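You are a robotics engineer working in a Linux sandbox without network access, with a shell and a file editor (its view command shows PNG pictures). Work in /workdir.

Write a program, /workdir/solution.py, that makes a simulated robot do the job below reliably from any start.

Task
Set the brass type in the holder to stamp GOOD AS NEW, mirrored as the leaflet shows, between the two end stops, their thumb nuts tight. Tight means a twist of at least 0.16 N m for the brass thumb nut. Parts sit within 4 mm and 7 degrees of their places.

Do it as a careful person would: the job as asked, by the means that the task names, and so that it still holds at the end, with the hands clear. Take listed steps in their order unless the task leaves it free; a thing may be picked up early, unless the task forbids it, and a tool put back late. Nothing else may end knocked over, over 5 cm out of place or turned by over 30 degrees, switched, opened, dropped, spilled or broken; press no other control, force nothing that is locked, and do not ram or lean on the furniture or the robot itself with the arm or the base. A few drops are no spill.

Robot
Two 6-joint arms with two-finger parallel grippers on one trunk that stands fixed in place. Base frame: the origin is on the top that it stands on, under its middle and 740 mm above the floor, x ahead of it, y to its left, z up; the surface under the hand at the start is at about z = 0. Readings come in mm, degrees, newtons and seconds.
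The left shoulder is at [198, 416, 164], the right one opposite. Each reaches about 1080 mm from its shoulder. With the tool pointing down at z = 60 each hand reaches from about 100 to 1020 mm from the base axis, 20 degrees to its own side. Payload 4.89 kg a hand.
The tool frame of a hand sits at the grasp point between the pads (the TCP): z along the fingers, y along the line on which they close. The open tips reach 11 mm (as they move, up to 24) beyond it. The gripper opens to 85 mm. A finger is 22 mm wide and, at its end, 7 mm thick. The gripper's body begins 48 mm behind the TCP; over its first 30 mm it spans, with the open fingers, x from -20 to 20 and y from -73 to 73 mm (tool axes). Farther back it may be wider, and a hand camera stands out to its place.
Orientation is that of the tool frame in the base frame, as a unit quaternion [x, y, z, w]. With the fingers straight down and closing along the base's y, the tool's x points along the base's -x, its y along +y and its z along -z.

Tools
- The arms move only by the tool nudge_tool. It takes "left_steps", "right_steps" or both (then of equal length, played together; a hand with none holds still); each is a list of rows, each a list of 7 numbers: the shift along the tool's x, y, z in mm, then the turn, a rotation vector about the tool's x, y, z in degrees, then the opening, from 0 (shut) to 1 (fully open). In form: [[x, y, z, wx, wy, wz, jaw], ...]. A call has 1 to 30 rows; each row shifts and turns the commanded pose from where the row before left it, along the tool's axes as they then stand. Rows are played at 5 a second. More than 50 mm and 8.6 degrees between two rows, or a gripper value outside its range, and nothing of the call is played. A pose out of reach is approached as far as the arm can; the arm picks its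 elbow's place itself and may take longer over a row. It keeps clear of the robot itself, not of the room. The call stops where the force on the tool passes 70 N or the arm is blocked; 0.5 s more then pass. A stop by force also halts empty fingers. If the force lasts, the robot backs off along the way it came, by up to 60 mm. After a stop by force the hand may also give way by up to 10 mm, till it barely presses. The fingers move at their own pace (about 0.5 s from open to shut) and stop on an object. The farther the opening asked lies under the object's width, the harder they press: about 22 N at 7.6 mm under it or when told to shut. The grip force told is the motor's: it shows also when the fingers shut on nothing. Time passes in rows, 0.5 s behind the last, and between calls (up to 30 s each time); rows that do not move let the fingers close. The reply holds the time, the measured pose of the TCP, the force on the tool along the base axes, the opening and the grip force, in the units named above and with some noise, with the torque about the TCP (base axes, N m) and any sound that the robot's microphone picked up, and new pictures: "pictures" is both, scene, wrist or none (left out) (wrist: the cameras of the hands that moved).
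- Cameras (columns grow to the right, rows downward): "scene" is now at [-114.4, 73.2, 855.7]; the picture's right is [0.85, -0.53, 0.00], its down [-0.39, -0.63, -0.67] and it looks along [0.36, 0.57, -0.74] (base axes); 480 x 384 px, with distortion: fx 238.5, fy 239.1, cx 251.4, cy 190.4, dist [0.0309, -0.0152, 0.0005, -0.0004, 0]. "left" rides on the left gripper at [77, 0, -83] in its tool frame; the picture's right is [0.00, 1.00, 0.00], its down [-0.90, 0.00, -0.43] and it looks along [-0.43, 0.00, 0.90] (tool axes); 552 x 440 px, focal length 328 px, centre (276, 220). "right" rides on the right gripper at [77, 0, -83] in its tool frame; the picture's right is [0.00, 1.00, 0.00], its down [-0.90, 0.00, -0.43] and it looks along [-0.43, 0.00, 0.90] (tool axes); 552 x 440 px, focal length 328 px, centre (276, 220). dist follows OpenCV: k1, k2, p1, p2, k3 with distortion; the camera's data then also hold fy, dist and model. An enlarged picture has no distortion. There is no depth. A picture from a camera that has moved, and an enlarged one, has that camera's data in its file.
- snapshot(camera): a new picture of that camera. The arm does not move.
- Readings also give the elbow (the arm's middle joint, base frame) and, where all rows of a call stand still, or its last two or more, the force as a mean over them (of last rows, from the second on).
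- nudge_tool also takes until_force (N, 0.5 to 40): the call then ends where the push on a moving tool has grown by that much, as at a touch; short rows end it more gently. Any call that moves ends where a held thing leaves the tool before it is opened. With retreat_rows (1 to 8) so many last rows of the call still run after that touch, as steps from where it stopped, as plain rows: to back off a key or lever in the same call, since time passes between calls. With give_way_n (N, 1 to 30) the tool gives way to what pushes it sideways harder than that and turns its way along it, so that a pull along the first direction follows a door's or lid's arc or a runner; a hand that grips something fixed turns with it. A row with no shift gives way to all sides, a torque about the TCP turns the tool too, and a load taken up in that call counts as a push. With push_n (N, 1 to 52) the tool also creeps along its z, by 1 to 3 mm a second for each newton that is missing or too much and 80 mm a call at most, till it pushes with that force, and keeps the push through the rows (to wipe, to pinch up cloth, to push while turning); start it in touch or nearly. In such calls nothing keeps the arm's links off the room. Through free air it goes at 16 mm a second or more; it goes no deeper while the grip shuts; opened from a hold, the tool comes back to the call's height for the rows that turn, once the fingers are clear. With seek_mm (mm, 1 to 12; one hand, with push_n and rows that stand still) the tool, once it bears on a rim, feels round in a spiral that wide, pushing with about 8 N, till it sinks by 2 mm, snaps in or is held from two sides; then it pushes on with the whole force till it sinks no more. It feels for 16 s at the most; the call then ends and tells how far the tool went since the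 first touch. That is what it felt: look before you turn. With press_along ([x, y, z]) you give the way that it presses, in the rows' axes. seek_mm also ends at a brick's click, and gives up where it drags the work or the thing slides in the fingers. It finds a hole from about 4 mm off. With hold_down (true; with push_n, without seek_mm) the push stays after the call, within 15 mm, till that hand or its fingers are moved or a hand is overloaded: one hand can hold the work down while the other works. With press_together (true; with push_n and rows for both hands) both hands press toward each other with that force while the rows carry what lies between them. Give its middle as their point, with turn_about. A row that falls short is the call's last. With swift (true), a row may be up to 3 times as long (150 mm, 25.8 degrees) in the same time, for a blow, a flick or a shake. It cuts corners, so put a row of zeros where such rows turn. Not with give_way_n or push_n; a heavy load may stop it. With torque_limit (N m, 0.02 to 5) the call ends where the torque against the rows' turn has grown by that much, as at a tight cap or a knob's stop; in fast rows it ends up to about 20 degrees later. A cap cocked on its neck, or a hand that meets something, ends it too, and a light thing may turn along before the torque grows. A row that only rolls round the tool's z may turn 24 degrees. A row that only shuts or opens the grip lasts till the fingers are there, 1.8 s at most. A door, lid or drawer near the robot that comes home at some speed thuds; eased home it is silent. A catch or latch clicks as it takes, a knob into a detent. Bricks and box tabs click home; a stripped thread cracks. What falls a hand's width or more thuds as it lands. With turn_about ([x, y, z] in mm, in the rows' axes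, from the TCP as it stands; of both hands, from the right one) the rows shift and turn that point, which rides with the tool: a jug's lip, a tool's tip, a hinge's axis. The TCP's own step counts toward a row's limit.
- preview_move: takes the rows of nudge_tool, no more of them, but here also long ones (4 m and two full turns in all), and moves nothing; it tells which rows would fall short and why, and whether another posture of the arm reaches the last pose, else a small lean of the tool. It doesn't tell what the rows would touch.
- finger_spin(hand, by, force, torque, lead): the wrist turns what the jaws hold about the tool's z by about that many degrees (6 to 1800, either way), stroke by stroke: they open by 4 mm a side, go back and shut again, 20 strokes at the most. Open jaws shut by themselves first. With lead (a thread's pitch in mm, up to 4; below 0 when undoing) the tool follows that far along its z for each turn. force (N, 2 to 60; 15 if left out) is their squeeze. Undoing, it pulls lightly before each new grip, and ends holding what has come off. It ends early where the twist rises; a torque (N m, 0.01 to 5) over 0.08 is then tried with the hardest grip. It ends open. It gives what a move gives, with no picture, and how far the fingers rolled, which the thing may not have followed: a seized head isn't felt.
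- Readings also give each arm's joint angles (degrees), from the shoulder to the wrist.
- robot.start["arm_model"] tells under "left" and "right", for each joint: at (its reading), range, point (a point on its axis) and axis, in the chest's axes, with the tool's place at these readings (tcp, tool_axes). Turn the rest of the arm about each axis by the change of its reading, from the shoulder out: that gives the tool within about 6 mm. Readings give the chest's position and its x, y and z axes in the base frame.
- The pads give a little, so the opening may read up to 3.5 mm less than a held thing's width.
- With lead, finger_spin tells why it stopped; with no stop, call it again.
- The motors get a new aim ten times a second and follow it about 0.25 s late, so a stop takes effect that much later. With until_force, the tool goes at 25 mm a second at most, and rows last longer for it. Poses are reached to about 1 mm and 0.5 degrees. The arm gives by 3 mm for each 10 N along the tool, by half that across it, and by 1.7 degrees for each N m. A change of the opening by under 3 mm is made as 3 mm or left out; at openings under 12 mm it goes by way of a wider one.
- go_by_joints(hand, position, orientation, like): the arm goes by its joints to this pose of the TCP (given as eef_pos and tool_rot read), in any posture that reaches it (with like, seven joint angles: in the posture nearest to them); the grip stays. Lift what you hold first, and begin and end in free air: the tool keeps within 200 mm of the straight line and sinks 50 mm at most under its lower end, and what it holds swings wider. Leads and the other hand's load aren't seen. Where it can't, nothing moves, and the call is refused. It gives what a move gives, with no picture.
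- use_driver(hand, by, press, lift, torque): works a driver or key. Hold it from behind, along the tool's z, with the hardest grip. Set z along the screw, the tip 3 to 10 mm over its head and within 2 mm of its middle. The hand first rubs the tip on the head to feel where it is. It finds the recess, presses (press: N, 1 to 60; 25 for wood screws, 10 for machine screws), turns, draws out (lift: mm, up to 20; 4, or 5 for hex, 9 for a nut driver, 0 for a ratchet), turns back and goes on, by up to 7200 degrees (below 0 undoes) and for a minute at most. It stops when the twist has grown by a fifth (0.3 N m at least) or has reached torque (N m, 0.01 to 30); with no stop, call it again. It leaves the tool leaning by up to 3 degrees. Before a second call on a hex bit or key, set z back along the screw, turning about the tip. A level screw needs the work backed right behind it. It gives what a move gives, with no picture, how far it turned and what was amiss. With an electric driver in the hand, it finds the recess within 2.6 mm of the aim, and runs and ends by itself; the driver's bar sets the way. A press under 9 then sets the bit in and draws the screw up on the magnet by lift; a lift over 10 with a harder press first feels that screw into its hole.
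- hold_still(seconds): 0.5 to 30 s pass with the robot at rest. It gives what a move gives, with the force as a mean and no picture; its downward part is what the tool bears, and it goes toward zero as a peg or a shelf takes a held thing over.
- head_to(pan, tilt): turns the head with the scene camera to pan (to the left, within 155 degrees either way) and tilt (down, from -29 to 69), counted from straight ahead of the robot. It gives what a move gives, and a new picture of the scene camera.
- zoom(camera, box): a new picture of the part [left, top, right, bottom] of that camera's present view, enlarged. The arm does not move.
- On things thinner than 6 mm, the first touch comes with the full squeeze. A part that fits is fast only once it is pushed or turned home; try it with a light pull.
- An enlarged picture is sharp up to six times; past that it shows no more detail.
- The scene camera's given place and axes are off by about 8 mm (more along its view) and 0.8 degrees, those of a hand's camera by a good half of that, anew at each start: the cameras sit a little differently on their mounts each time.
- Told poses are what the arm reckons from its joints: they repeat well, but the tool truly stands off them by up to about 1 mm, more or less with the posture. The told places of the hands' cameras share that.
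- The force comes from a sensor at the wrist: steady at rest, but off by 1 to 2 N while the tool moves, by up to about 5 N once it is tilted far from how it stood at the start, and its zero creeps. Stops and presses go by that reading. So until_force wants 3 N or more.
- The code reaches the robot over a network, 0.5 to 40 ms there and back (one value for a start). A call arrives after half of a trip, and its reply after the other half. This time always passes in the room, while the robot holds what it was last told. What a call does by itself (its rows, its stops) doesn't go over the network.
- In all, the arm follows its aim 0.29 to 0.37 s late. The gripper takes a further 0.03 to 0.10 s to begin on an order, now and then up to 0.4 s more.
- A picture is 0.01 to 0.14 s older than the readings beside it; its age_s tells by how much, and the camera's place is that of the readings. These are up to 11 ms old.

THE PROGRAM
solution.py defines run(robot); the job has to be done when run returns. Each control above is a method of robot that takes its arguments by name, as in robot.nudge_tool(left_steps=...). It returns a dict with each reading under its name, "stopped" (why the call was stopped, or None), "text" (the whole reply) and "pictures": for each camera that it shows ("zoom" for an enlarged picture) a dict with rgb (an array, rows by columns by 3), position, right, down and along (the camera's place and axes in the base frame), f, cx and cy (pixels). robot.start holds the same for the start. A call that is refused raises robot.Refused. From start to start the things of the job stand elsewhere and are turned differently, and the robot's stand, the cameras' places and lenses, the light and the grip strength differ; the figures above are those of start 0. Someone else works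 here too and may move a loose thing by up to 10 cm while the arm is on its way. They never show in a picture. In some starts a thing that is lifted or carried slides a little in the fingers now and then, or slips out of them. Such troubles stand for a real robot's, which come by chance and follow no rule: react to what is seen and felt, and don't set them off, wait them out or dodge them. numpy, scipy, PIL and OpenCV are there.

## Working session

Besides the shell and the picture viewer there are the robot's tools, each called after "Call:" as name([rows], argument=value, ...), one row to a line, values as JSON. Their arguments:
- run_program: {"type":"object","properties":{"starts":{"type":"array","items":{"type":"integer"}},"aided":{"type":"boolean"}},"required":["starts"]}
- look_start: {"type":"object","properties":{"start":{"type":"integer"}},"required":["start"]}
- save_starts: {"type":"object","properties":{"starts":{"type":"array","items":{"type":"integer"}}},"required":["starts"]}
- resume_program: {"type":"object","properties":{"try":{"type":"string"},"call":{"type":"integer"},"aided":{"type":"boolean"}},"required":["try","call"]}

Start 0 reads:
t: 0.0
left_eef_pos: [207.6, 919.6, 303.7]
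left_tool_rot: [0.0, 1.0, 0.0, 0.0]
left_contact_force: [0.0, 0.0, 0.0]
left_ft_torque: [0.0, 0.0, 0.0]
left_grip_width: 85.1
left_finger_force: 0.0
left_joint angles: [-88.5, 1.9, 0.0, 94.5, 96.3, 90.0, -88.4]
left_elbow: [67.1, 434.1, 589.1]
right_eef_pos: [472.2, 37.5, 309.2]
right_tool_rot: [-0.001, 1.0, 0.0, -0.001]
right_contact_force: [0.0, 0.0, 0.0]
right_ft_torque: [0.0, 0.0, 0.0]
right_grip_width: 85.1
right_finger_force: 0.0
right_joint angles: [35.4, 15.0, 0.0, 78.3, 93.3, 90.0, 35.3]
right_elbow: [146.1, -350.0, 574.1]
chest position: [0.0, 0.2, 164.0]
chest axes: [[1.0, -0.0002, 0.0], [0.0002, 1.0, 0.0], [0.0, 0.0, 1.0]]
head pan, tilt: [58.1, 47.6]
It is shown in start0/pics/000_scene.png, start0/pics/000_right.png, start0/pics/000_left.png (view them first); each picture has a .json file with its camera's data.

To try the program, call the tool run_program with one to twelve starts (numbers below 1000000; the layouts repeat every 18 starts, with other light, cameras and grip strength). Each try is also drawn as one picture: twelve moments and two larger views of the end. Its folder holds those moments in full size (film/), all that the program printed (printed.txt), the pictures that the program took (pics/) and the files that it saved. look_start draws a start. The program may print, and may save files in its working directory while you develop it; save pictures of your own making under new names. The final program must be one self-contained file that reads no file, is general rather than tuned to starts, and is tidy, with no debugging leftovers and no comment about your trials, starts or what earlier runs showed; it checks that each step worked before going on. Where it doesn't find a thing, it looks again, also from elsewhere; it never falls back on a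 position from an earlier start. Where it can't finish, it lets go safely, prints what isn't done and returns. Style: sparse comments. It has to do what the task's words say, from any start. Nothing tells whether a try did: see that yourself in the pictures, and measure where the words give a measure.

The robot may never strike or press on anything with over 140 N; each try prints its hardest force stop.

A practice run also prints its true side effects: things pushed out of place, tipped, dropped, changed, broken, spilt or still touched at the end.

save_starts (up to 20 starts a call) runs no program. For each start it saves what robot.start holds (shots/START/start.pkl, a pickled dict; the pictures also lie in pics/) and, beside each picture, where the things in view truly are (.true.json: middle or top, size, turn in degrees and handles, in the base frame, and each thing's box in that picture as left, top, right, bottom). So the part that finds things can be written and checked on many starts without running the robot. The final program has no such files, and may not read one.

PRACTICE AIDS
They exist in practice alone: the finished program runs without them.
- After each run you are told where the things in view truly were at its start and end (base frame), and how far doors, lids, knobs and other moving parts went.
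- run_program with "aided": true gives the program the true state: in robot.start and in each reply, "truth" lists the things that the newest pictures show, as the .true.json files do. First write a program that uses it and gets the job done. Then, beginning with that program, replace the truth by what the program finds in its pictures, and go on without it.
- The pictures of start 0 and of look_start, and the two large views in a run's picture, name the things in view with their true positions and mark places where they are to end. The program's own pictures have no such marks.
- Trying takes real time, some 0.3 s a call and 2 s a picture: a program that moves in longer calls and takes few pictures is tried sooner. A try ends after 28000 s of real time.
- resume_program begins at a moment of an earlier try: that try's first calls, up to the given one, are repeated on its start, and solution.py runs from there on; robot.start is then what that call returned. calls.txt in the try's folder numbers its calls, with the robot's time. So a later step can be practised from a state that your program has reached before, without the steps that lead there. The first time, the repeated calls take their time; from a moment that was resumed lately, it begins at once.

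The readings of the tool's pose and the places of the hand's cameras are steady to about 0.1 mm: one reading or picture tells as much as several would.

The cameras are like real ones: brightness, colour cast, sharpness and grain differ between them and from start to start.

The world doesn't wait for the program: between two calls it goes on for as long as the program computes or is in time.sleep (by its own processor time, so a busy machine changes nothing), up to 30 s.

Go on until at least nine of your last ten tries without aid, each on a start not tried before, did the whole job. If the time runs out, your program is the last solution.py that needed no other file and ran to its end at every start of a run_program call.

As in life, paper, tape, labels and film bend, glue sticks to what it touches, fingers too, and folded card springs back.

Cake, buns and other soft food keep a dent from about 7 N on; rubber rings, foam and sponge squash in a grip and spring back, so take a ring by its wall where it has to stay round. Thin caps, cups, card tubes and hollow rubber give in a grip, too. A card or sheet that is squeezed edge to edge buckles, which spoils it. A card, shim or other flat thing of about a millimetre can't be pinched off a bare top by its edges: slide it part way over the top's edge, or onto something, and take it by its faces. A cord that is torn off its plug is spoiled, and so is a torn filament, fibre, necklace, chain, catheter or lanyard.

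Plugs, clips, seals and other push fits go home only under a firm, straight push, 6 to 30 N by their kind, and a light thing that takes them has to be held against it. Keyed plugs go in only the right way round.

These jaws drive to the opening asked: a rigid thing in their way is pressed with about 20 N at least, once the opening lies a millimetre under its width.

```bash
cd /workdir; ls -laR . | head -50; nproc; free -g; python3 -V
```

```text
.:
total 16
drwxr-xr-x  4 agent agent 4096 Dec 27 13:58 .
drwxr-xr-x 22 root  root  4096 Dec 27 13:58 ..
drwxr-xr-x  2 agent agent 4096 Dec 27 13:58 pics
drwxr-xr-x  3 agent agent 4096 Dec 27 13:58 start0

./pics:
total 8
drwxr-xr-x 2 agent agent 4096 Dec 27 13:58 .
drwxr-xr-x 4 agent agent 4096 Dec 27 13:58 ..

./start0:
total 12
drwxr-xr-x 3 agent agent 4096 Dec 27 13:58 .
drwxr-xr-x 4 agent agent 4096 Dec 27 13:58 ..
drwxr-xr-x 2 agent agent 4096 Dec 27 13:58 pics

./start0/pics:
total 936
drwxr-xr-x 2 agent agent   4096 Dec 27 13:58 .
drwxr-xr-x 3 agent agent   4096 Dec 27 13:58 ..
-rw-r--r-- 1 agent agent    192 Jan  1  1970 000_left.json
-rw-r--r-- 1 agent agent 388305 Jan  1  1970 000_left.png
-rw-r--r-- 1 agent agent    191 Jan  1  1970 000_right.json
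-rw-r--r-- 1 agent agent 269516 Jan  1  1970 000_right.png
-rw-r--r-- 1 agent agent    273 Jan  1  1970 000_scene.json
-rw-r--r-- 1 agent agent 275206 Jan  1  1970 000_scene.png
2
               total        used        free      shared  buff/cache   available
Mem:               3           0           3           0           0           3
Swap:              0           0           0
Python 3.13.15
```

View /workdir/start0/pics/000_scene.png

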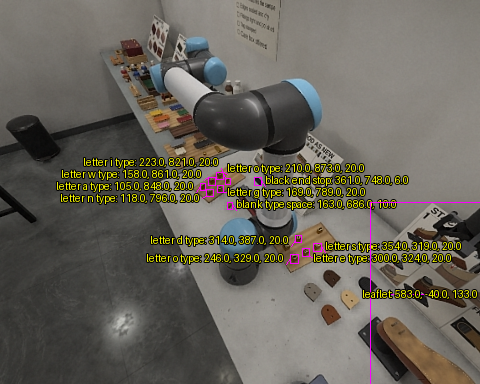

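View /workdir/start0/pics/000_right.png

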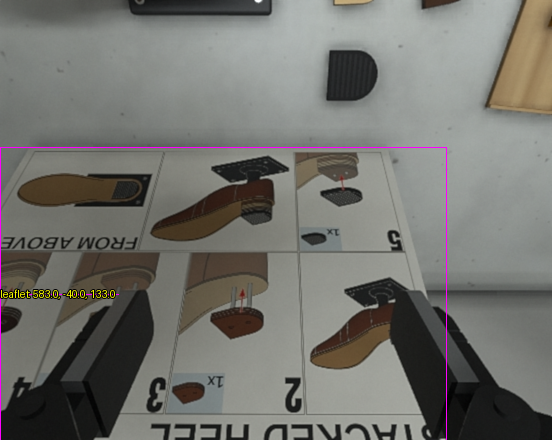

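View /workdir/start0/pics/000_left.png

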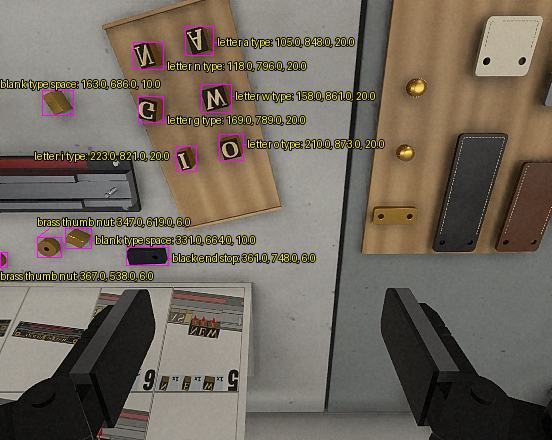

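Call:
save_starts(starts=[0,1,2,3,4,5,6,7,8,9,10,11,12,13,14,15,16,17])

```text
shots/0: start.pkl, pics/000_scene.true.json, pics/000_right.true.json, pics/000_left.true.json
shots/1: start.pkl, pics/000_scene.true.json, pics/000_right.true.json, pics/000_left.true.json
shots/2: start.pkl, pics/000_scene.true.json, pics/000_right.true.json, pics/000_left.true.json
shots/3: start.pkl, pics/000_scene.true.json, pics/000_right.true.json, pics/000_left.true.json
shots/4: start.pkl, pics/000_scene.true.json, pics/000_right.true.json, pics/000_left.true.json
shots/5: start.pkl, pics/000_scene.true.json, pics/000_right.true.json, pics/000_left.true.json
shots/6: start.pkl, pics/000_scene.true.json, pics/000_right.true.json, pics/000_left.true.json
shots/7: start.pkl, pics/000_scene.true.json, pics/000_right.true.json, pics/000_left.true.json
shots/8: start.pkl, pics/000_scene.true.json, pics/000_right.true.json, pics/000_left.true.json
shots/9: start.pkl, pics/000_scene.true.json, pics/000_right.true.json, pics/000_left.true.json
shots/10: start.pkl, pics/000_scene.true.json, pics/000_right.true.json, pics/000_left.true.json
shots/11: start.pkl, pics/000_scene.true.json, pics/000_right.true.json, pics/000_left.true.json
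shots/12: start.pkl, pics/000_scene.true.json, pics/000_right.true.json, pics/000_left.true.json
shots/13: start.pkl, pics/000_scene.true.json, pics/000_right.true.json, pics/000_left.true.json
shots/14: start.pkl, pics/000_scene.true.json, pics/000_right.true.json, pics/000_left.true.json
shots/15: start.pkl, pics/000_scene.true.json, pics/000_right.true.json, pics/000_left.true.json
shots/16: start.pkl, pics/000_scene.true.json, pics/000_right.true.json, pics/000_left.true.json
shots/17: start.pkl, pics/000_scene.true.json, pics/000_right.true.json, pics/000_left.true.json
```

```bash
cd /workdir; cat start0/pics/*.json; pip list 2>/dev/null
```

```text
{"position": [130.0, 919.1, 385.6], "right": [-0.0015, 1.0, 0.0001], "down": [0.9027, 0.0013, 0.4303], "along": [0.4303, 0.0007, -0.9027], "f": 327.5, "cx": 276.0, "cy": 220.0, "age_s": 0.042}{"position": [397.1, 37.3, 393.4], "right": [-0.003, 1.0, -0.0005], "down": [0.9031, 0.0029, 0.4294], "along": [0.4294, 0.0008, -0.9031], "f": 327.5, "cx": 276.0, "cy": 220.0, "age_s": 0.021}{"position": [-114.4, 73.2, 855.7], "right": [0.8486, -0.529, 0.0], "down": [-0.3905, -0.6264, -0.6746], "along": [0.3569, 0.5725, -0.7382], "f": 238.5, "cx": 251.4, "cy": 190.4, "fy": 239.1, "dist": [0.0309, -0.0152, 0.0005, -0.0004, 0], "model": "radial", "age_s": 0.027}
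```

```bash
cd /workdir; ls -R shots/0; cat shots/0/pics/*.true.json; python3 -c "
import pickle
s=pickle.load(open('shots/0/start.pkl','rb'))
for k,v in s.items():
    if k=='pictures':
        for c,p in v.items(): print(c,{kk:(vv if kk!='rgb' else vv.shape) for kk,vv in p.items()})
    else: print(k,':',v)
import numpy,scipy,cv2,PIL
print(numpy.__version__,scipy.__version__,cv2.__version__,PIL.__version__)
"
```

```text
shots/0:
pics
start.pkl

shots/0/pics:
000_left.json
000_left.png
000_left.true.json
000_right.json
000_right.png
000_right.true.json
000_scene.json
000_scene.png
000_scene.true.json
{"time_s": 0.0, "things": [{"name": "letter g type", "centre": [169.0, 789.0, 20.0], "size": [19.0, 21.0, 23.0], "yaw": -104.0, "tilt": 0, "foot_top_z": [8.0, 31.0], "box": [138, 96, 163, 122]}, {"name": "letter o type", "centre": [246.0, 329.0, 20.0], "size": [20.0, 21.0, 23.0], "yaw": -95.0, "tilt": 0, "foot_top_z": [8.0, 31.0]}, {"name": "letter o type", "centre": [210.0, 873.0, 20.0], "size": [20.0, 21.0, 23.0], "yaw": -77.0, "tilt": 0, "foot_top_z": [8.0, 31.0], "box": [219, 134, 243, 160]}, {"name": "letter d type", "centre": [314.0, 387.0, 20.0], "size": [18.0, 21.0, 23.0], "yaw": 144.0, "tilt": 0, "foot_top_z": [8.0, 31.0]}, {"name": "blank type space", "centre": [163.0, 686.0, 10.0], "size": [12.0, 21.0, 19.0], "yaw": 113.0, "tilt": 0, "foot_top_z": [0.0, 19.0], "box": [42, 90, 73, 115]}, {"name": "letter a type", "centre": [105.0, 848.0, 20.0], "size": [17.0, 21.0, 23.0], "yaw": -77.0, "tilt": 0, "foot_top_z": [8.0, 31.0], "box": [185, 26, 213, 55]}, {"name": "letter s type", "centre": [354.0, 319.0, 20.0], "size": [14.0, 21.0, 23.0], "yaw": -95.0, "tilt": 0, "foot_top_z": [8.0, 31.0]}, {"name": "blank type space", "centre": [331.0, 664.0, 10.0], "size": [12.0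, 21.0, 19.0], "yaw": 149.0, "tilt": 0, "foot_top_z": [0.0, 19.0], "box": [65, 228, 91, 248]}, {"name": "letter n type", "centre": [118.0, 796.0, 20.0], "size": [16.0, 21.0, 23.0], "yaw": -77.0, "tilt": 0, "foot_top_z": [8.0, 31.0], "box": [133, 42, 163, 69]}, {"name": "letter e type", "centre": [300.0, 324.0, 20.0], "size": [15.0, 21.0, 23.0], "yaw": -95.0, "tilt": 0, "foot_top_z": [8.0, 31.0]}, {"name": "letter w type", "centre": [158.0, 861.0, 20.0], "size": [24.0, 21.0, 23.0], "yaw": -77.0, "tilt": 0, "foot_top_z": [8.0, 31.0], "box": [201, 84, 231, 112]}, {"name": "black end stop", "centre": [361.0, 748.0, 6.0], "size": [50.0, 21.0, 11.0], "yaw": 92.0, "tilt": 0, "foot_top_z": [0.0, 11.0], "box": [126, 247, 168, 265]}, {"name": "brass thumb nut", "centre": [367.0, 538.0, 6.0], "size": [23.0, 22.0, 11.0], "yaw": -95.0, "tilt": 0, "foot_top_z": [0.0, 11.0], "box": [0, 252, 7, 267]}, {"name": "brass thumb nut", "centre": [347.0, 619.0, 6.0], "size": [23.0, 22.0, 11.0], "yaw": 45.0, "tilt": 0, "foot_top_z": [0.0, 11.0], "box": [37, 237, 61, 257]}, {"name": "leaflet", "centre": [583.0, -40.0, 133.0], "size": [420.0, 193.0, 265.0], "yaw": -90.0, "tilt": 0, "foot_top_z": [0.0, 265.0]}, {"name": "letter i type", "centre": [223.0, 821.0, 20.0], "size": [12.0, 21.0, 23.0], "yaw": -77.0, "tilt": 0, "foot_top_z": [8.0, 31.0], "box": [176, 146, 196, 171]}]}{"time_s": 0.0, "things": [{"name": "letter g type", "centre": [169.0, 789.0, 20.0], "size": [19.0, 21.0, 23.0], "yaw": -104.0, "tilt": 0, "foot_top_z": [8.0, 31.0]}, {"name": "letter o type", "centre": [246.0, 329.0, 20.0], "size": [20.0, 21.0, 23.0], "yaw": -95.0, "tilt": 0, "foot_top_z": [8.0, 31.0]}, {"name": "letter o type", "centre": [210.0, 873.0, 20.0], "size": [20.0, 21.0, 23.0], "yaw": -77.0, "tilt": 0, "foot_top_z":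 [8.0, 31.0]}, {"name": "letter d type", "centre": [314.0, 387.0, 20.0], "size": [18.0, 21.0, 23.0], "yaw": 144.0, "tilt": 0, "foot_top_z": [8.0, 31.0]}, {"name": "blank type space", "centre": [163.0, 686.0, 10.0], "size": [12.0, 21.0, 19.0], "yaw": 113.0, "tilt": 0, "foot_top_z": [0.0, 19.0]}, {"name": "letter a type", "centre": [105.0, 848.0, 20.0], "size": [17.0, 21.0, 23.0], "yaw": -77.0, "tilt": 0, "foot_top_z": [8.0, 31.0]}, {"name": "letter s type", "centre": [354.0, 319.0, 20.0], "size": [14.0, 21.0, 23.0], "yaw": -95.0, "tilt": 0, "foot_top_z": [8.0, 31.0]}, {"name": "blank type space", "centre": [331.0, 664.0, 10.0], "size": [12.0, 21.0, 19.0], "yaw": 149.0, "tilt": 0, "foot_top_z": [0.0, 19.0]}, {"name": "letter n type", "centre": [118.0, 796.0, 20.0], "size": [16.0, 21.0, 23.0], "yaw": -77.0, "tilt": 0, "foot_top_z": [8.0, 31.0]}, {"name": "letter e type", "centre": [300.0, 324.0, 20.0], "size": [15.0, 21.0, 23.0], "yaw": -95.0, "tilt": 0, "foot_top_z": [8.0, 31.0]}, {"name": "letter w type", "centre": [158.0, 861.0, 20.0], "size": [24.0, 21.0, 23.0], "yaw": -77.0, "tilt": 0, "foot_top_z": [8.0, 31.0]}, {"name": "black end stop", "centre": [361.0, 748.0, 6.0], "size": [50.0, 21.0, 11.0], "yaw": 92.0, "tilt": 0, "foot_top_z": [0.0, 11.0]}, {"name": "brass thumb nut", "centre": [367.0, 538.0, 6.0], "size": [23.0, 22.0, 11.0], "yaw": -95.0, "tilt": 0, "foot_top_z": [0.0, 11.0]}, {"name": "brass thumb nut", "centre": [347.0, 619.0, 6.0], "size": [23.0, 22.0, 11.0], "yaw": 45.0, "tilt": 0, "foot_top_z": [0.0, 11.0]}, {"name": "leaflet", "centre": [583.0, -40.0, 133.0], "size": [420.0, 193.0, 265.0], "yaw": -90.0, "tilt": 0, "foot_top_z": [0.0, 265.0], "box": [0, 147, 446, 440]}, {"name": "letter i type", "centre": [223.0, 821.0, 20.0], "size": [12.0, 21.0, 23.0],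 "yaw": -77.0, "tilt": 0, "foot_top_z": [8.0, 31.0]}]}{"time_s": 0.0, "things": [{"name": "letter g type", "centre": [169.0, 789.0, 20.0], "size": [19.0, 21.0, 23.0], "yaw": -104.0, "tilt": 0, "foot_top_z": [8.0, 31.0], "box": [217, 185, 223, 192]}, {"name": "letter o type", "centre": [246.0, 329.0, 20.0], "size": [20.0, 21.0, 23.0], "yaw": -95.0, "tilt": 0, "foot_top_z": [8.0, 31.0], "box": [290, 254, 298, 263]}, {"name": "letter o type", "centre": [210.0, 873.0, 20.0], "size": [20.0, 21.0, 23.0], "yaw": -77.0, "tilt": 0, "foot_top_z": [8.0, 31.0], "box": [216, 172, 223, 179]}, {"name": "letter d type", "centre": [314.0, 387.0, 20.0], "size": [18.0, 21.0, 23.0], "yaw": 144.0, "tilt": 0, "foot_top_z": [8.0, 31.0], "box": [295, 235, 301, 242]}, {"name": "blank type space", "centre": [163.0, 686.0, 10.0], "size": [12.0, 21.0, 19.0], "yaw": 113.0, "tilt": 0, "foot_top_z": [0.0, 19.0], "box": [227, 202, 232, 209]}, {"name": "letter a type", "centre": [105.0, 848.0, 20.0], "size": [17.0, 21.0, 23.0], "yaw": -77.0, "tilt": 0, "foot_top_z": [8.0, 31.0], "box": [200, 183, 205, 190]}, {"name": "letter s type", "centre": [354.0, 319.0, 20.0], "size": [14.0, 21.0, 23.0], "yaw": -95.0, "tilt": 0, "foot_top_z": [8.0, 31.0], "box": [313, 243, 321, 251]}, {"name": "blank type space", "centre": [331.0, 664.0, 10.0], "size": [12.0, 21.0, 19.0], "yaw": 149.0, "tilt": 0, "foot_top_z": [0.0, 19.0]}, {"name": "letter n type", "centre": [118.0, 796.0, 20.0], "size": [16.0, 21.0, 23.0], "yaw": -77.0, "tilt": 0, "foot_top_z": [8.0, 31.0], "box": [206, 189, 213, 196]}, {"name": "letter e type", "centre": [300.0, 324.0, 20.0], "size": [15.0, 21.0, 23.0], "yaw": -95.0, "tilt": 0, "foot_top_z": [8.0, 31.0], "box": [302, 248, 309, 256]}, {"name": "letter w type", "centre": [158.0, 861.0, 20.0], "size":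 [24.0, 21.0, 23.0], "yaw": -77.0, "tilt": 0, "foot_top_z": [8.0, 31.0], "box": [208, 177, 215, 185]}, {"name": "black end stop", "centre": [361.0, 748.0, 6.0], "size": [50.0, 21.0, 11.0], "yaw": 92.0, "tilt": 0, "foot_top_z": [0.0, 11.0], "box": [254, 177, 261, 185]}, {"name": "brass thumb nut", "centre": [367.0, 538.0, 6.0], "size": [23.0, 22.0, 11.0], "yaw": -95.0, "tilt": 0, "foot_top_z": [0.0, 11.0]}, {"name": "brass thumb nut", "centre": [347.0, 619.0, 6.0], "size": [23.0, 22.0, 11.0], "yaw": 45.0, "tilt": 0, "foot_top_z": [0.0, 11.0]}, {"name": "leaflet", "centre": [583.0, -40.0, 133.0], "size": [420.0, 193.0, 265.0], "yaw": -90.0, "tilt": 0, "foot_top_z": [0.0, 265.0], "box": [370, 202, 505, 384]}, {"name": "letter i type", "centre": [223.0, 821.0, 20.0], "size": [12.0, 21.0, 23.0], "yaw": -77.0, "tilt": 0, "foot_top_z": [8.0, 31.0], "box": [225, 178, 230, 184]}]}stopped : None
text : t: 0.0
left_eef_pos: [207.6, 919.6, 303.7]
left_tool_rot: [0.0, 1.0, 0.0, 0.0]
left_contact_force: [0.0, 0.0, 0.0]
left_ft_torque: [0.0, 0.0, 0.0]
left_grip_width: 85.1
left_finger_force: 0.0
left_joint angles: [-88.5, 1.9, 0.0, 94.5, 96.3, 90.0, -88.4]
left_elbow: [67.1, 434.1, 589.1]
right_eef_pos: [472.2, 37.5, 309.2]
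right_tool_rot: [-0.001, 1.0, 0.0, -0.001]
right_contact_force: [0.0, 0.0, 0.0]
right_ft_torque: [0.0, 0.0, 0.0]
right_grip_width: 85.1
right_finger_force: 0.0
right_joint angles: [35.4, 15.0, 0.0, 78.3, 93.3, 90.0, 35.3]
right_elbow: [146.1, -350.0, 574.1]
chest position: [0.0, 0.2, 164.0]
chest axes: [[1.0, -0.0002, 0.0], [0.0002, 1.0, 0.0], [0.0, 0.0, 1.0]]
head pan, tilt: [58.1, 47.6]
t : 0.0
left_eef_pos : [207.6, 919.6, 303.7]
left_tool_rot : [0.0, 1.0, 0.0, 0.0]
left_contact_force : [0.0, 0.0, 0.0]
left_ft_torque : [0.0, 0.0, 0.0]
left_grip_width : 85.1
left_finger_force : 0.0
left_joint angles : [-88.5, 1.9, 0.0, 94.5, 96.3, 90.0, -88.4]
left_elbow : [67.1, 434.1, 589.1]
right_eef_pos : [472.2, 37.5, 309.2]
right_tool_rot : [-0.001, 1.0, 0.0, -0.001]
right_contact_force : [0.0, 0.0, 0.0]
right_ft_torque : [0.0, 0.0, 0.0]
right_grip_width : 85.1
right_finger_force : 0.0
right_joint angles : [35.4, 15.0, 0.0, 78.3, 93.3, 90.0, 35.3]
right_elbow : [146.1, -350.0, 574.1]
chest position : [0.0, 0.2, 164.0]
chest axes : [[1.0, -0.0002, 0.0], [0.0002, 1.0, 0.0], [0.0, 0.0, 1.0]]
head pan, tilt : [58.1, 47.6]
scene {'position': array([-114.4,   73.2,  855.7]), 'right': array([ 0.8486, -0.529 ,  0.    ]), 'down': array([-0.3905, -0.6264, -0.6746]), 'along': array([ 0.3569,  0.5725, -0.7382]), 'f': 238.5, 'cx': 251.4, 'cy': 190.4, 'fy': 239.1, 'dist': array([ 0.0309, -0.0152,  0.0005, -0.0004,  0.    ]), 'model': 'radial', 'age_s': 0.027, 'rgb': (384, 480, 3)}
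right {'position': array([397.1,  37.3, 393.4]), 'right': array([-3.e-03,  1.e+00, -5.e-04]), 'down': array([0.9031, 0.0029, 0.4294]), 'along': array([ 4.294e-01,  8.000e-04, -9.031e-01]), 'f': 327.5, 'cx': 276.0, 'cy': 220.0, 'age_s': 0.021, 'rgb': (440, 552, 3)}
left {'position': array([130. , 919.1, 385.6]), 'right': array([-1.5e-03,  1.0e+00,  1.0e-04]), 'down': array([0.9027, 0.0013, 0.4303]), 'along': array([ 4.303e-01,  7.000e-04, -9.027e-01]), 'f': 327.5, 'cx': 276.0, 'cy': 220.0, 'age_s': 0.042, 'rgb': (440, 552, 3)}
arm_model : {'left': {'at': [-88.46, 1.87, 0.0, 94.47, 96.33, 90.02, -88.45], 'range': [[-170.0, 170.0], [-95.0, 112.0], [0.0, 0.0], [2.0, 164.0], [-66.0, 273.0], [-170.0, 170.0], [-175.0, 175.0]], 'point': [[60.0, 420.0, 0.0], [197.9, 416.3, 0.0], [197.9, 416.3, 0.0], [67.4, 433.6, 424.8], [77.8, 823.1, 381.5], [204.8, 819.7, 381.5], [207.4, 919.7, 281.5]], 'axis': [[0.0, 0.0, -1.0], [-0.9996, 0.0268, 0.0], [0.0, 0.0, 0.0], [-0.9996, 0.0268, 0.0], [0.9996, -0.0268, 0.0], [0.0268, 0.9996, -0.0002], [0.0004, 0.0001, 1.0]], 'slides': [False, False, False, False, False, False, False], 'tcp': [207.4, 919.6, 139.5], 'tool_axes': [[-1.0, -0.0003, 0.0004], [-0.0003, 1.0, -0.0001], [-0.0004, -0.0001, -1.0]]}, 'right': {'at': [35.42, 15.05, 0.0, 78.34, 93.3, 89.98, 35.31], 'range': [[-170.0, 170.0], [-95.0, 112.0], [0.0, 0.0], [2.0, 164.0], [-66.0, 273.0], [-170.0, 170.0], [-175.0, 175.0]], 'point': [[60.0, -420.0, 0.0], [-20.0, -307.5, 0.0], [-20.0, -307.5, 0.0], [145.9, -350.3, 410.5], [464.8, -123.6, 387.3], [391.2, -20.1, 387.3], [472.5, 37.8, 287.2]], 'axis': [[0.0, 0.0, 1.0], [-0.5795, 0.815, 0.0], [0.0, 0.0, 0.0], [-0.5795, 0.815, 0.0], [0.5795, -0.815, 0.0], [-0.815, -0.5795, 0.0015], [-0.0014, -0.0006, -1.0]], 'slides': [False, False, False, False,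 False, False, False], 'tcp': [472.3, 37.7, 145.1], 'tool_axes': [[-1.0, -0.0018, 0.0014], [-0.0018, 1.0, -0.0006], [-0.0014, -0.0006, -1.0]]}}
2.3.5 1.16.1 4.12.0 12.3.0
```

```bash
cd /workdir; mkdir -p dev; cat > dev/mont.py <<'E'
import sys
from PIL import Image, ImageDraw
def mont(files,out,cols=3,scale=1.0):
    ims=[Image.open(f).convert('RGB') for f in files]
    w=max(i.width for i in ims);h=max(i.height for i in ims)
    w=int(w*scale);h=int(h*scale)
    rows=(len(ims)+cols-1)//cols
    M=Image.new('RGB',(w*cols,h*rows))
    for k,(i,f) in enumerate(zip(ims,files)):
        i=i.resize((int(i.width*scale),int(i.height*scale)),Image.LANCZOS)
        ImageDraw.Draw(i).text((3,3),f[-40:],fill=(255,255,0))
        M.paste(i,((k%cols)*w,(k//cols)*h))
    M.save(out)
if __name__=='__main__':
    mont(sys.argv[4:],sys.argv[1],int(sys.argv[2]),float(sys.argv[3]))
E
python3 dev/mont.py dev/m1.png 4 1 $(for i in 0 1 2 3 4 5 6 7 8 9 10 11; do echo shots/$i/pics/000_scene.png; done)
python3 - <<'E'
import pickle,json
for i in range(18):
    s=pickle.load(open(f'shots/{i}/start.pkl','rb'))
    print(i,s['left_eef_pos'],s['left_tool_rot'],s['right_eef_pos'],s['right_tool_rot'],s['head pan, tilt'],s['chest position'])
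    t=json.load(open(f'shots/{i}/pics/000_scene.true.json'))['things']
    print('   ',[(x['name'].replace('letter ','').replace(' type',''),[int(v) for v in x['centre']],int(x['yaw'])) for x in t])
E
```

```text
0 [207.6, 919.6, 303.7] [0.0, 1.0, 0.0, 0.0] [472.2, 37.5, 309.2] [-0.001, 1.0, 0.0, -0.001] [58.1, 47.6] [0.0, 0.2, 164.0]
    [('g', [169, 789, 20], -104), ('o', [246, 329, 20], -95), ('o', [210, 873, 20], -77), ('d', [314, 387, 20], 144), ('blank space', [163, 686, 10], 113), ('a', [105, 848, 20], -77), ('s', [354, 319, 20], -95), ('blank space', [331, 664, 10], 149), ('n', [118, 796, 20], -77), ('e', [300, 324, 20], -95), ('w', [158, 861, 20], -77), ('black end stop', [361, 748, 6], 92), ('brass thumb nut', [367, 538, 6], -95), ('brass thumb nut', [347, 619, 6], 45), ('leaflet', [583, -40, 133], -90), ('i', [223, 821, 20], -77)]
1 [649.7, 390.5, 331.4] [0.001, 1.0, 0.0, 0.0] [540.0, -152.2, 279.2] [0.0, 1.0, 0.001, 0.001] [28.6, 60.4] [-0.1, -0.0, 164.0]
    [('g', [321, 410, 20], -78), ('o', [193, -152, 20], -84), ('d', [260, -105, 20], -66), ('blank space', [154, 228, 10], 149), ('s', [301, -140, 20], -84), ('blank space', [131, 123, 10], -108), ('e', [247, -146, 20], -84), ('black end stop', [453, -13, 6], 9), ('black end stop', [401, 225, 6], 116), ('brass thumb nut', [448, 104, 6], -82), ('brass thumb nut', [391, 74, 6], 97), ('leaflet', [607, 228, 133], -93), ('l', [348, -80, 20], -84), ('dark heel lift', [369, -244, 5], -80), ('black rubber heel tip', [459, -329, 5], -90), ('pale heel lift', [369, -329, 5], -88)]
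2 [563.2, 305.5, 314.6] [0.0, 1.0, 0.0, -0.002] [542.5, -143.2, 307.5] [0.001, 1.0, 0.001, 0.001] [11.9, 64.7] [-0.0, -0.1, 163.9]
    [('g', [275, 330, 20], -87), ('o', [187, -163, 20], -36), ('o', [326, 387, 20], -87), ('d', [249, -105, 20], -99), ('blank space', [410, 131, 10], 6), ('a', [218, 381, 20], -87), ('s', [295, -167, 20], -99), ('blank space', [396, 43, 10], -168), ('n', [221, 327, 20], -87), ('e', [241, -158, 20], -99), ('w', [272, 384, 20], -87), ('black end stop', [358, -17, 6], 18), ('black end stop', [397, 227, 6], 66), ('brass thumb nut', [346, 58, 6], 28), ('brass thumb nut', [332, 152, 6], -83), ('leaflet', [583, 100, 133], -90)]
3 [534.3, 264.3, 310.6] [0.0, 1.0, 0.0, 0.0] [524.8, -198.7, 315.4] [0.0, 1.0, 0.001, 0.001] [15.9, 60.2] [-0.1, 0.0, 163.9]
    [('g', [255, 364, 20], -76), ('o', [147, -181, 20], -95), ('o', [303, 420, 20], -99), ('d', [206, -132, 20], -95), ('blank space', [462, 65, 10], -164), ('s', [255, -190, 20], -95), ('blank space', [164, 112, 10], -31), ('n', [205, 390, 20], -179), ('e', [201, -185, 20], -95), ('w', [250, 429, 20], -99), ('black end stop', [416, -4, 6], -111), ('black end stop', [379, 224, 6], 75), ('brass thumb nut', [398, 77, 6], -88), ('brass thumb nut', [360, 136, 6], -117), ('leaflet', [585, 121, 133], -90), ('l', [313, -141, 20], -95)]
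4 [530.0, 343.2, 324.5] [0.001, 1.0, 0.0, 0.0] [550.3, -109.3, 304.9] [0.0, 1.0, 0.001, 0.001] [8.6, 62.6] [0.1, 0.0, 163.9]
    [('g', [245, 352, 20], -124), ('o', [209, -161, 20], 130), ('o', [306, 427, 20], -88), ('d', [254, -96, 20], -87), ('blank space', [434, 493, 10], 159), ('s', [311, -147, 20], -87), ('blank space', [201, 67, 10], -31), ('e', [257, -149, 20], -87), ('w', [252, 424, 20], -88), ('black end stop', [416, 25, 6], -88), ('black end stop', [390, 282, 6], 138), ('brass thumb nut', [399, 120, 6], -21), ('brass thumb nut', [405, 221, 6], 14), ('leaflet', [549, 249, 133], -90), ('l', [362, -90, 20], -87), ('dark heel lift', [369, -244, 5], -80)]
5 [482.4, 286.0, 340.5] [0.0, 1.0, 0.0, 0.0] [565.6, -233.5, 312.1] [0.0, 1.0, 0.0, 0.0] [8.8, 64.8] [0.1, 0.1, 164.2]
    [('g', [324, 355, 20], -92), ('o', [281, -210, 20], -88), ('o', [374, 392, 20], -88), ('d', [333, -153, 20], -88), ('blank space', [124, 250, 10], -112), ('a', [257, 397, 20], 107), ('s', [389, -205, 20], -88), ('blank space', [148, -160, 10], 100), ('n', [268, 334, 20], -88), ('e', [335, -207, 20], -88), ('w', [320, 390, 20], -88), ('black end stop', [432, 1, 6], -120), ('black end stop', [450, 200, 6], 105), ('brass thumb nut', [433, 73, 6], -87), ('brass thumb nut', [396, 183, 6], -50), ('leaflet', [596, 126, 133], -88)]
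6 [482.5, 285.6, 255.1] [0.001, 1.0, 0.0, 0.0] [537.7, -159.5, 306.5] [0.0, 1.0, 0.001, 0.002] [15.4, 50.6] [-0.2, 0.1, 164.0]
    [('g', [271, 383, 20], -87), ('o', [318, -125, 20], -93), ('o', [322, 440, 20], -87), ('d', [391, -59, 20], 164), ('blank space', [254, 176, 11], 82), ('a', [215, 434, 20], -87), ('s', [412, -133, 20], -120), ('blank space', [495, 296, 10], -128), ('n', [235, 395, 20], 160), ('e', [372, -128, 20], -93), ('w', [284, 454, 20], -88), ('black end stop', [485, 54, 6], -153), ('black end stop', [445, 226, 6], 92), ('brass thumb nut', [459, 119, 6], -63), ('brass thumb nut', [457, 166, 6], 129), ('leaflet', [633, 150, 133], -90)]
7 [331.0, 872.5, 333.6] [0.0, 1.0, 0.0, 0.0] [468.0, -80.7, 353.5] [0.0, 1.0, 0.0, 0.0] [17.4, 56.9] [0.0, -0.1, 164.1]
    [('o', [156, -157, 20], -91), ('d', [223, -86, 20], -36), ('s', [272, -149, 20], 0), ('blank space', [405, 69, 10], 170), ('n', [226, 379, 20], -87), ('e', [210, -157, 20], -91), ('black end stop', [431, 4, 6], -113), ('black end stop', [382, 273, 6], 76), ('brass thumb nut', [418, 143, 6], 155), ('brass thumb nut', [412, 208, 6], -65), ('brown leather sample', [339, 787, 19], -90), ('black leather sample', [322, 705, 19], -90), ('leaflet', [568, 138, 133], -92), ('grey leather sample', [175, 787, 19], -90), ('l', [319, -105, 20], -91), ('sample board', [254, 705, 8], -90)]
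8 [546.4, 312.5, 262.3] [0.0, 1.0, 0.0, 0.0] [522.7, -203.9, 315.8] [0.001, 1.0, 0.001, -0.001] [23.9, 56.1] [-0.1, -0.1, 164.0]
    [('g', [315, 336, 20], -93), ('o', [235, -172, 20], -100), ('o', [372, 386, 20], -93), ('d', [297, -129, 20], -100), ('blank space', [119, 250, 10], -124), ('a', [264, 393, 20], -93), ('s', [341, -191, 20], -100), ('blank space', [330, 98, 10], -71), ('n', [261, 339, 20], -93), ('e', [288, -182, 20], -100), ('w', [305, 403, 20], 138), ('black end stop', [427, -2, 6], -112), ('black end stop', [419, 176, 6], 100), ('brass thumb nut', [356, 180, 6], -10), ('brass thumb nut', [406, 119, 6], -77), ('leaflet', [585, 139, 133], -90)]
9 [341.0, 873.6, 259.2] [0.001, 1.0, 0.0, 0.0] [558.3, -52.5, 322.1] [0.0, 1.0, 0.0, 0.0] [19.1, 60.2] [-0.1, -0.1, 164.0]
    [('o', [254, -122, 20], 5), ('d', [313, -87, 20], -90), ('blank space', [236, 311, 10], 1), ('s', [367, -141, 20], -90), ('blank space', [373, 156, 10], -31), ('e', [313, -141, 20], -90), ('black end stop', [452, 75, 6], -76), ('black end stop', [434, 251, 6], 77), ('brass thumb nut', [396, 70, 6], -66), ('brass thumb nut', [436, 160, 6], -118), ('brown leather sample', [339, 787, 19], -90), ('black leather sample', [322, 705, 19], -90), ('leaflet', [597, 131, 133], -89), ('grey leather sample', [175, 787, 19], -90), ('sample board', [254, 705, 8], -90), ('l', [421, -86, 20], -90)]
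10 [472.4, 303.0, 300.7] [-0.001, 1.0, 0.0, -0.001] [534.5, -170.6, 351.3] [0.0, 1.0, 0.0, -0.001] [8.8, 66.0] [-0.0, -0.1, 164.0]
    [('g', [250, 355, 20], -79), ('o', [234, -186, 20], -165), ('o', [273, 427, 20], -149), ('d', [294, -133, 20], -91), ('blank space', [317, 180, 6], 24), ('s', [344, -212, 20], -39), ('blank space', [433, -231, 18], -128), ('n', [197, 345, 20], -79), ('e', [307, -193, 20], -96), ('w', [239, 408, 20], -79), ('black end stop', [452, 82, 6], -82), ('black end stop', [350, 251, 6], 105), ('brass thumb nut', [363, 185, 6], -108), ('brass thumb nut', [337, 54, 6], 30), ('i', [303, 366, 20], -79), ('leaflet', [578, 52, 133], -90)]
11 [499.9, 254.7, 298.6] [0.0, 1.0, 0.0, 0.0] [527.1, -192.6, 349.8] [0.0, 1.0, -0.001, 0.0] [20.2, 65.5] [0.1, 0.1, 164.0]
    [('g', [245, 353, 20], -89), ('o', [254, -189, 20], -95), ('o', [298, 408, 20], -89), ('d', [316, -153, 20], -42), ('blank space', [414, 110, 10], 29), ('a', [203, 421, 20], -118), ('s', [362, -197, 20], -95), ('blank space', [432, 25, 10], -69), ('n', [191, 352, 20], -89), ('e', [308, -193, 20], -95), ('w', [244, 407, 20], -89), ('black end stop', [397, 10, 6], 87), ('black end stop', [364, 222, 6], 97), ('brass thumb nut', [335, 58, 6], -111), ('brass thumb nut', [342, 161, 6], -70), ('leaflet', [583, 100, 133], -90)]
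12 [508.2, 313.5, 332.1] [0.0, 1.0, 0.0, 0.0] [547.7, -120.0, 321.8] [0.0, 1.0, 0.0, 0.0] [4.1, 63.6] [0.1, 0.1, 164.0]
    [('g', [298, 370, 20], -82), ('o', [249, -176, 20], -83), ('o', [344, 431, 20], -82), ('d', [296, -116, 20], -83), ('blank space', [282, 292, 10], 155), ('a', [220, 411, 20], 88), ('s', [356, -164, 20], -83), ('blank space', [337, -252, 10], 143), ('n', [244, 363, 20], -82), ('e', [286, -156, 20], -178), ('w', [290, 423, 20], -82), ('black end stop', [420, 4, 6], 1), ('black end stop', [395, 219, 6], -177), ('brass thumb nut', [423, 103, 6], -83), ('brass thumb nut', [388, 150, 6], 100), ('leaflet', [590, 92, 133], -95)]
13 [479.6, 291.2, 287.3] [0.0, 1.0, 0.0, -0.001] [593.0, -176.3, 300.8] [0.001, 1.0, 0.002, 0.001] [2.3, 63.8] [0.1, 0.1, 164.1]
    [('g', [268, 343, 20], -1), ('o', [224, -176, 20], -99), ('o', [303, 394, 20], 29), ('d', [287, -131, 20], -99), ('blank space', [350, 264, 10], 138), ('a', [197, 399, 20], -84), ('s', [331, -193, 20], -99), ('n', [221, 342, 20], -93), ('e', [278, -184, 20], -99), ('w', [251, 405, 20], -84), ('black end stop', [341, 8, 6], 176), ('black end stop', [422, 172, 6], -176), ('brass thumb nut', [331, 171, 6], -68), ('brass thumb nut', [369, 91, 6], -8), ('leaflet', [576, 69, 133], -88), ('i', [311, 357, 20], -84)]
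14 [207.4, 920.2, 315.8] [0.0, 1.0, 0.0, 0.0] [386.9, 33.0, 355.4] [0.001, 1.0, 0.0, -0.001] [68.2, 49.4] [0.1, -0.1, 164.1]
    [('g', [176, 841, 20], -82), ('o', [215, 316, 20], -94), ('o', [222, 902, 20], -82), ('d', [273, 366, 20], -94), ('blank space', [176, 687, 10], 67), ('a', [115, 887, 20], -82), ('s', [323, 308, 20], -94), ('blank space', [345, 686, 10], 121), ('n', [122, 834, 20], -82), ('e', [281, 325, 20], -51), ('w', [168, 895, 20], -82), ('black end stop', [398, 728, 6], 113), ('brass thumb nut', [391, 570, 6], -113), ('brass thumb nut', [330, 600, 6], -52), ('i', [229, 849, 20], -82), ('type board', [199, 872, 6], -82)]
15 [315.9, 788.9, 336.5] [0.0, 1.0, 0.0, 0.0] [386.3, 42.4, 310.2] [0.0, 1.0, 0.001, 0.001] [33.5, 57.1] [0.2, 0.1, 164.1]
    [('g', [226, 609, 20], 161), ('o', [151, 131, 20], -115), ('o', [257, 656, 20], -79), ('d', [235, 137, 20], -129), ('blank space', [242, 490, 10], 128), ('a', [155, 647, 20], 108), ('s', [249, 86, 20], -115), ('blank space', [446, 339, 10], 23), ('e', [209, 91, 20], 35), ('w', [215, 654, 20], -121), ('black end stop', [450, 197, 6], -78), ('black end stop', [415, 494, 6], 82), ('brass thumb nut', [435, 294, 6], -76), ('brass thumb nut', [434, 391, 6], 170), ('l', [321, 113, 20], -115), ('dark heel lift', [369, -44, 5], -80)]
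16 [206.4, 927.2, 335.4] [0.0, 1.0, 0.0, 0.0] [388.8, 2.6, 347.0] [0.001, 1.0, 0.0, 0.0] [57.5, 55.8] [-0.0, 0.0, 164.2]
    [('g', [165, 769, 20], -63), ('o', [266, 317, 20], -47), ('o', [188, 841, 20], -63), ('d', [312, 397, 20], 38), ('blank space', [411, 627, 10], 40), ('a', [92, 792, 20], -63), ('s', [363, 336, 20], -76), ('blank space', [323, 562, 10], -25), ('n', [117, 744, 20], -63), ('e', [311, 323, 20], -76), ('w', [140, 817, 20], -63), ('black end stop', [417, 495, 6], -111), ('black end stop', [369, 721, 6], 9), ('brass thumb nut', [366, 567, 6], -77), ('leaflet', [583, -40, 133], -90), ('i', [213, 793, 20], -63)]
17 [566.0, 250.3, 325.3] [-0.001, 1.0, 0.0, 0.001] [569.5, -196.5, 357.2] [0.0, 1.0, 0.0, 0.0] [2.8, 58.9] [0.1, 0.1, 163.9]
    [('g', [238, 343, 20], 0), ('o', [245, -193, 20], -83), ('o', [270, 403, 20], -63), ('d', [292, -133, 20], -83), ('s', [352, -181, 20], -83), ('n', [199, 305, 20], -63), ('e', [299, -187, 20], -83), ('w', [223, 378, 20], -63), ('black end stop', [427, 110, 6], -73), ('black end stop', [342, 194, 6], 77), ('brass thumb nut', [331, 61, 6], -110), ('brass thumb nut', [346, 109, 6], 112), ('leaflet', [582, 143, 133], -89), ('black rubber heel tip', [409, -379, 5], -90), ('type board', [322, -157, 6], -83), ('leaflet', [583, -540, 133], -90)]
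```

View /workdir/dev/m1.png

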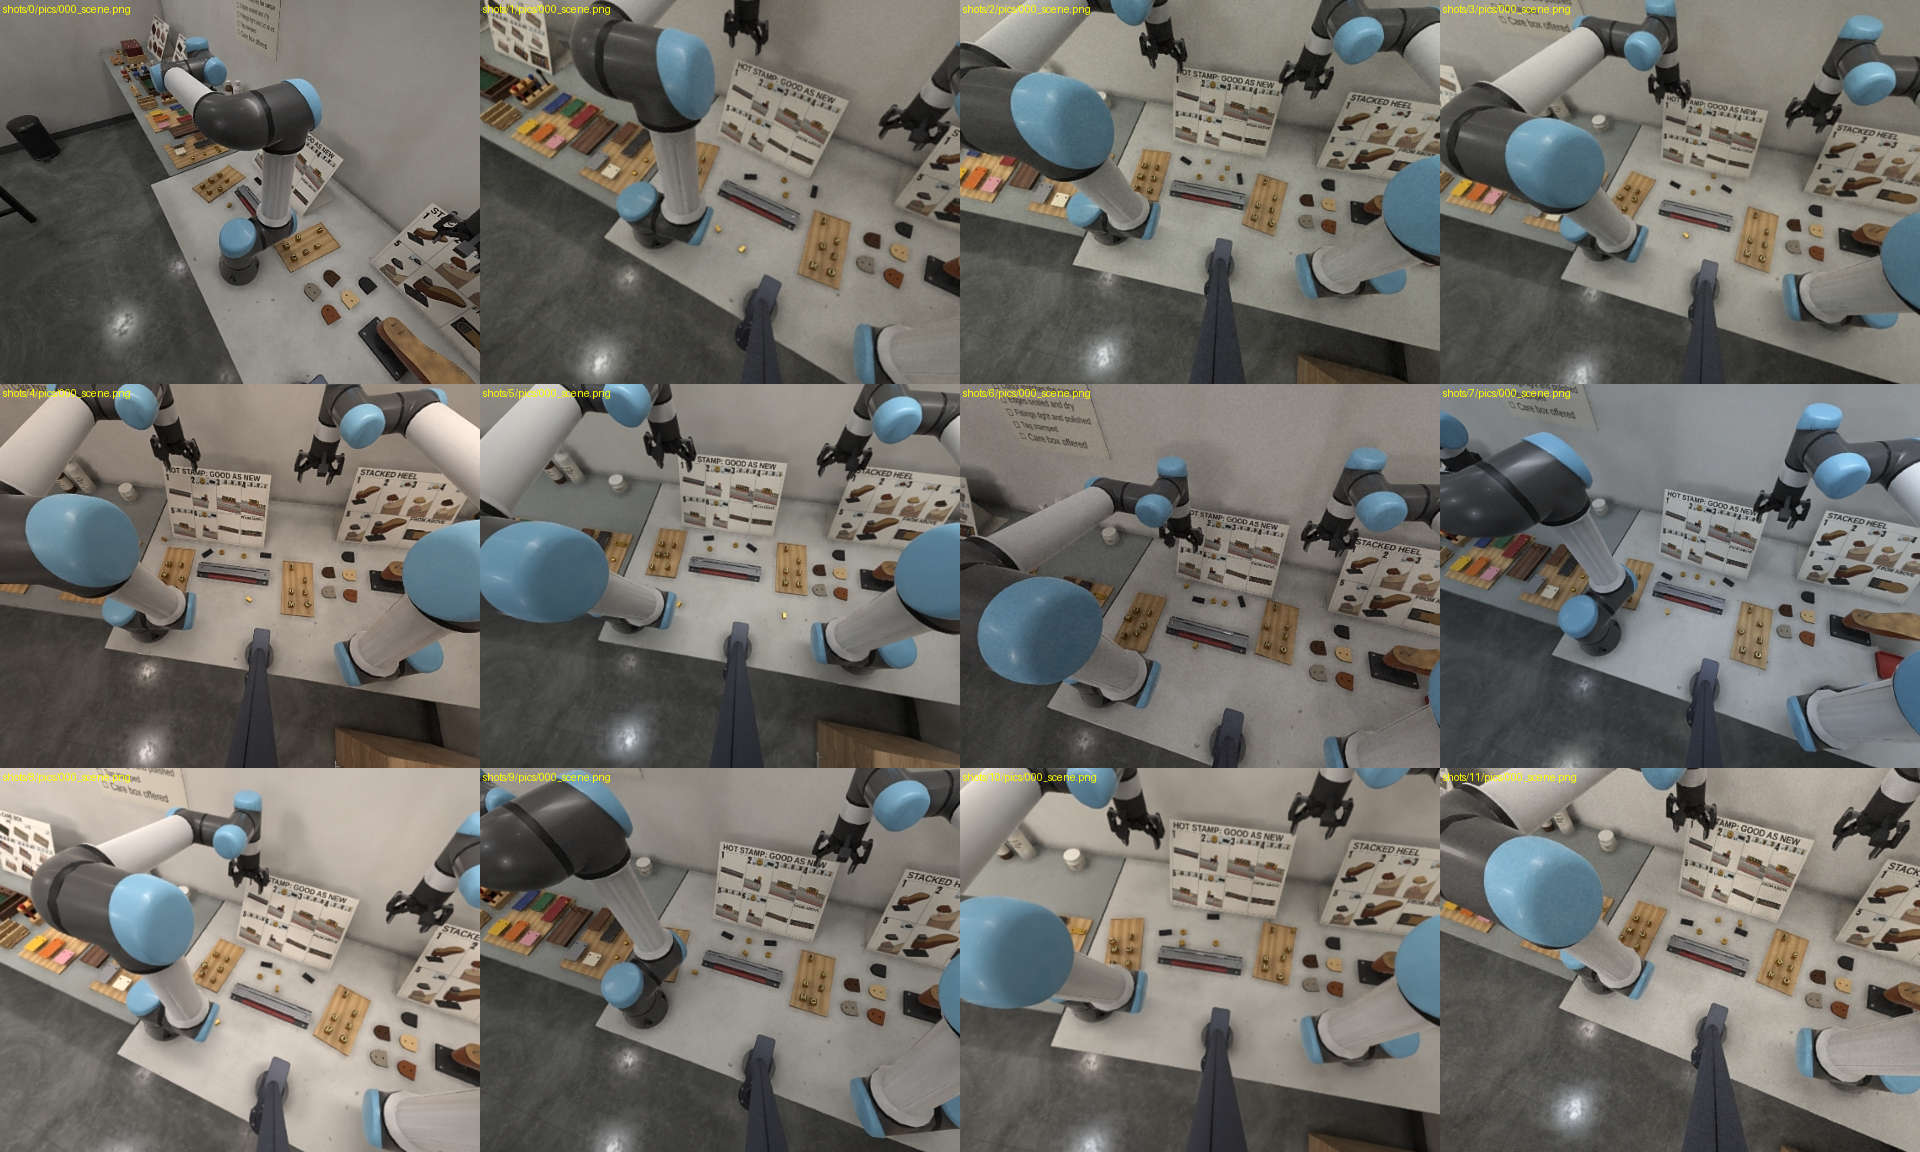

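```bash
cd /workdir; cat > solution.py <<'E'
import numpy as np
from PIL import Image
def run(robot):
    print(robot.start.get('truth'))
    for i,b in enumerate([[195,65,315,161],[200,70,260,118],[250,70,310,118],[195,110,255,158],[245,110,305,158],[200,140,300,220]]):
        r=robot.zoom(camera='scene',box=b)
        p=r['pictures']['zoom']
        print({k:(v if k!='rgb' else v.shape) for k,v in p.items()})
        print(r['text'])
E
```

```text
(no output)
```

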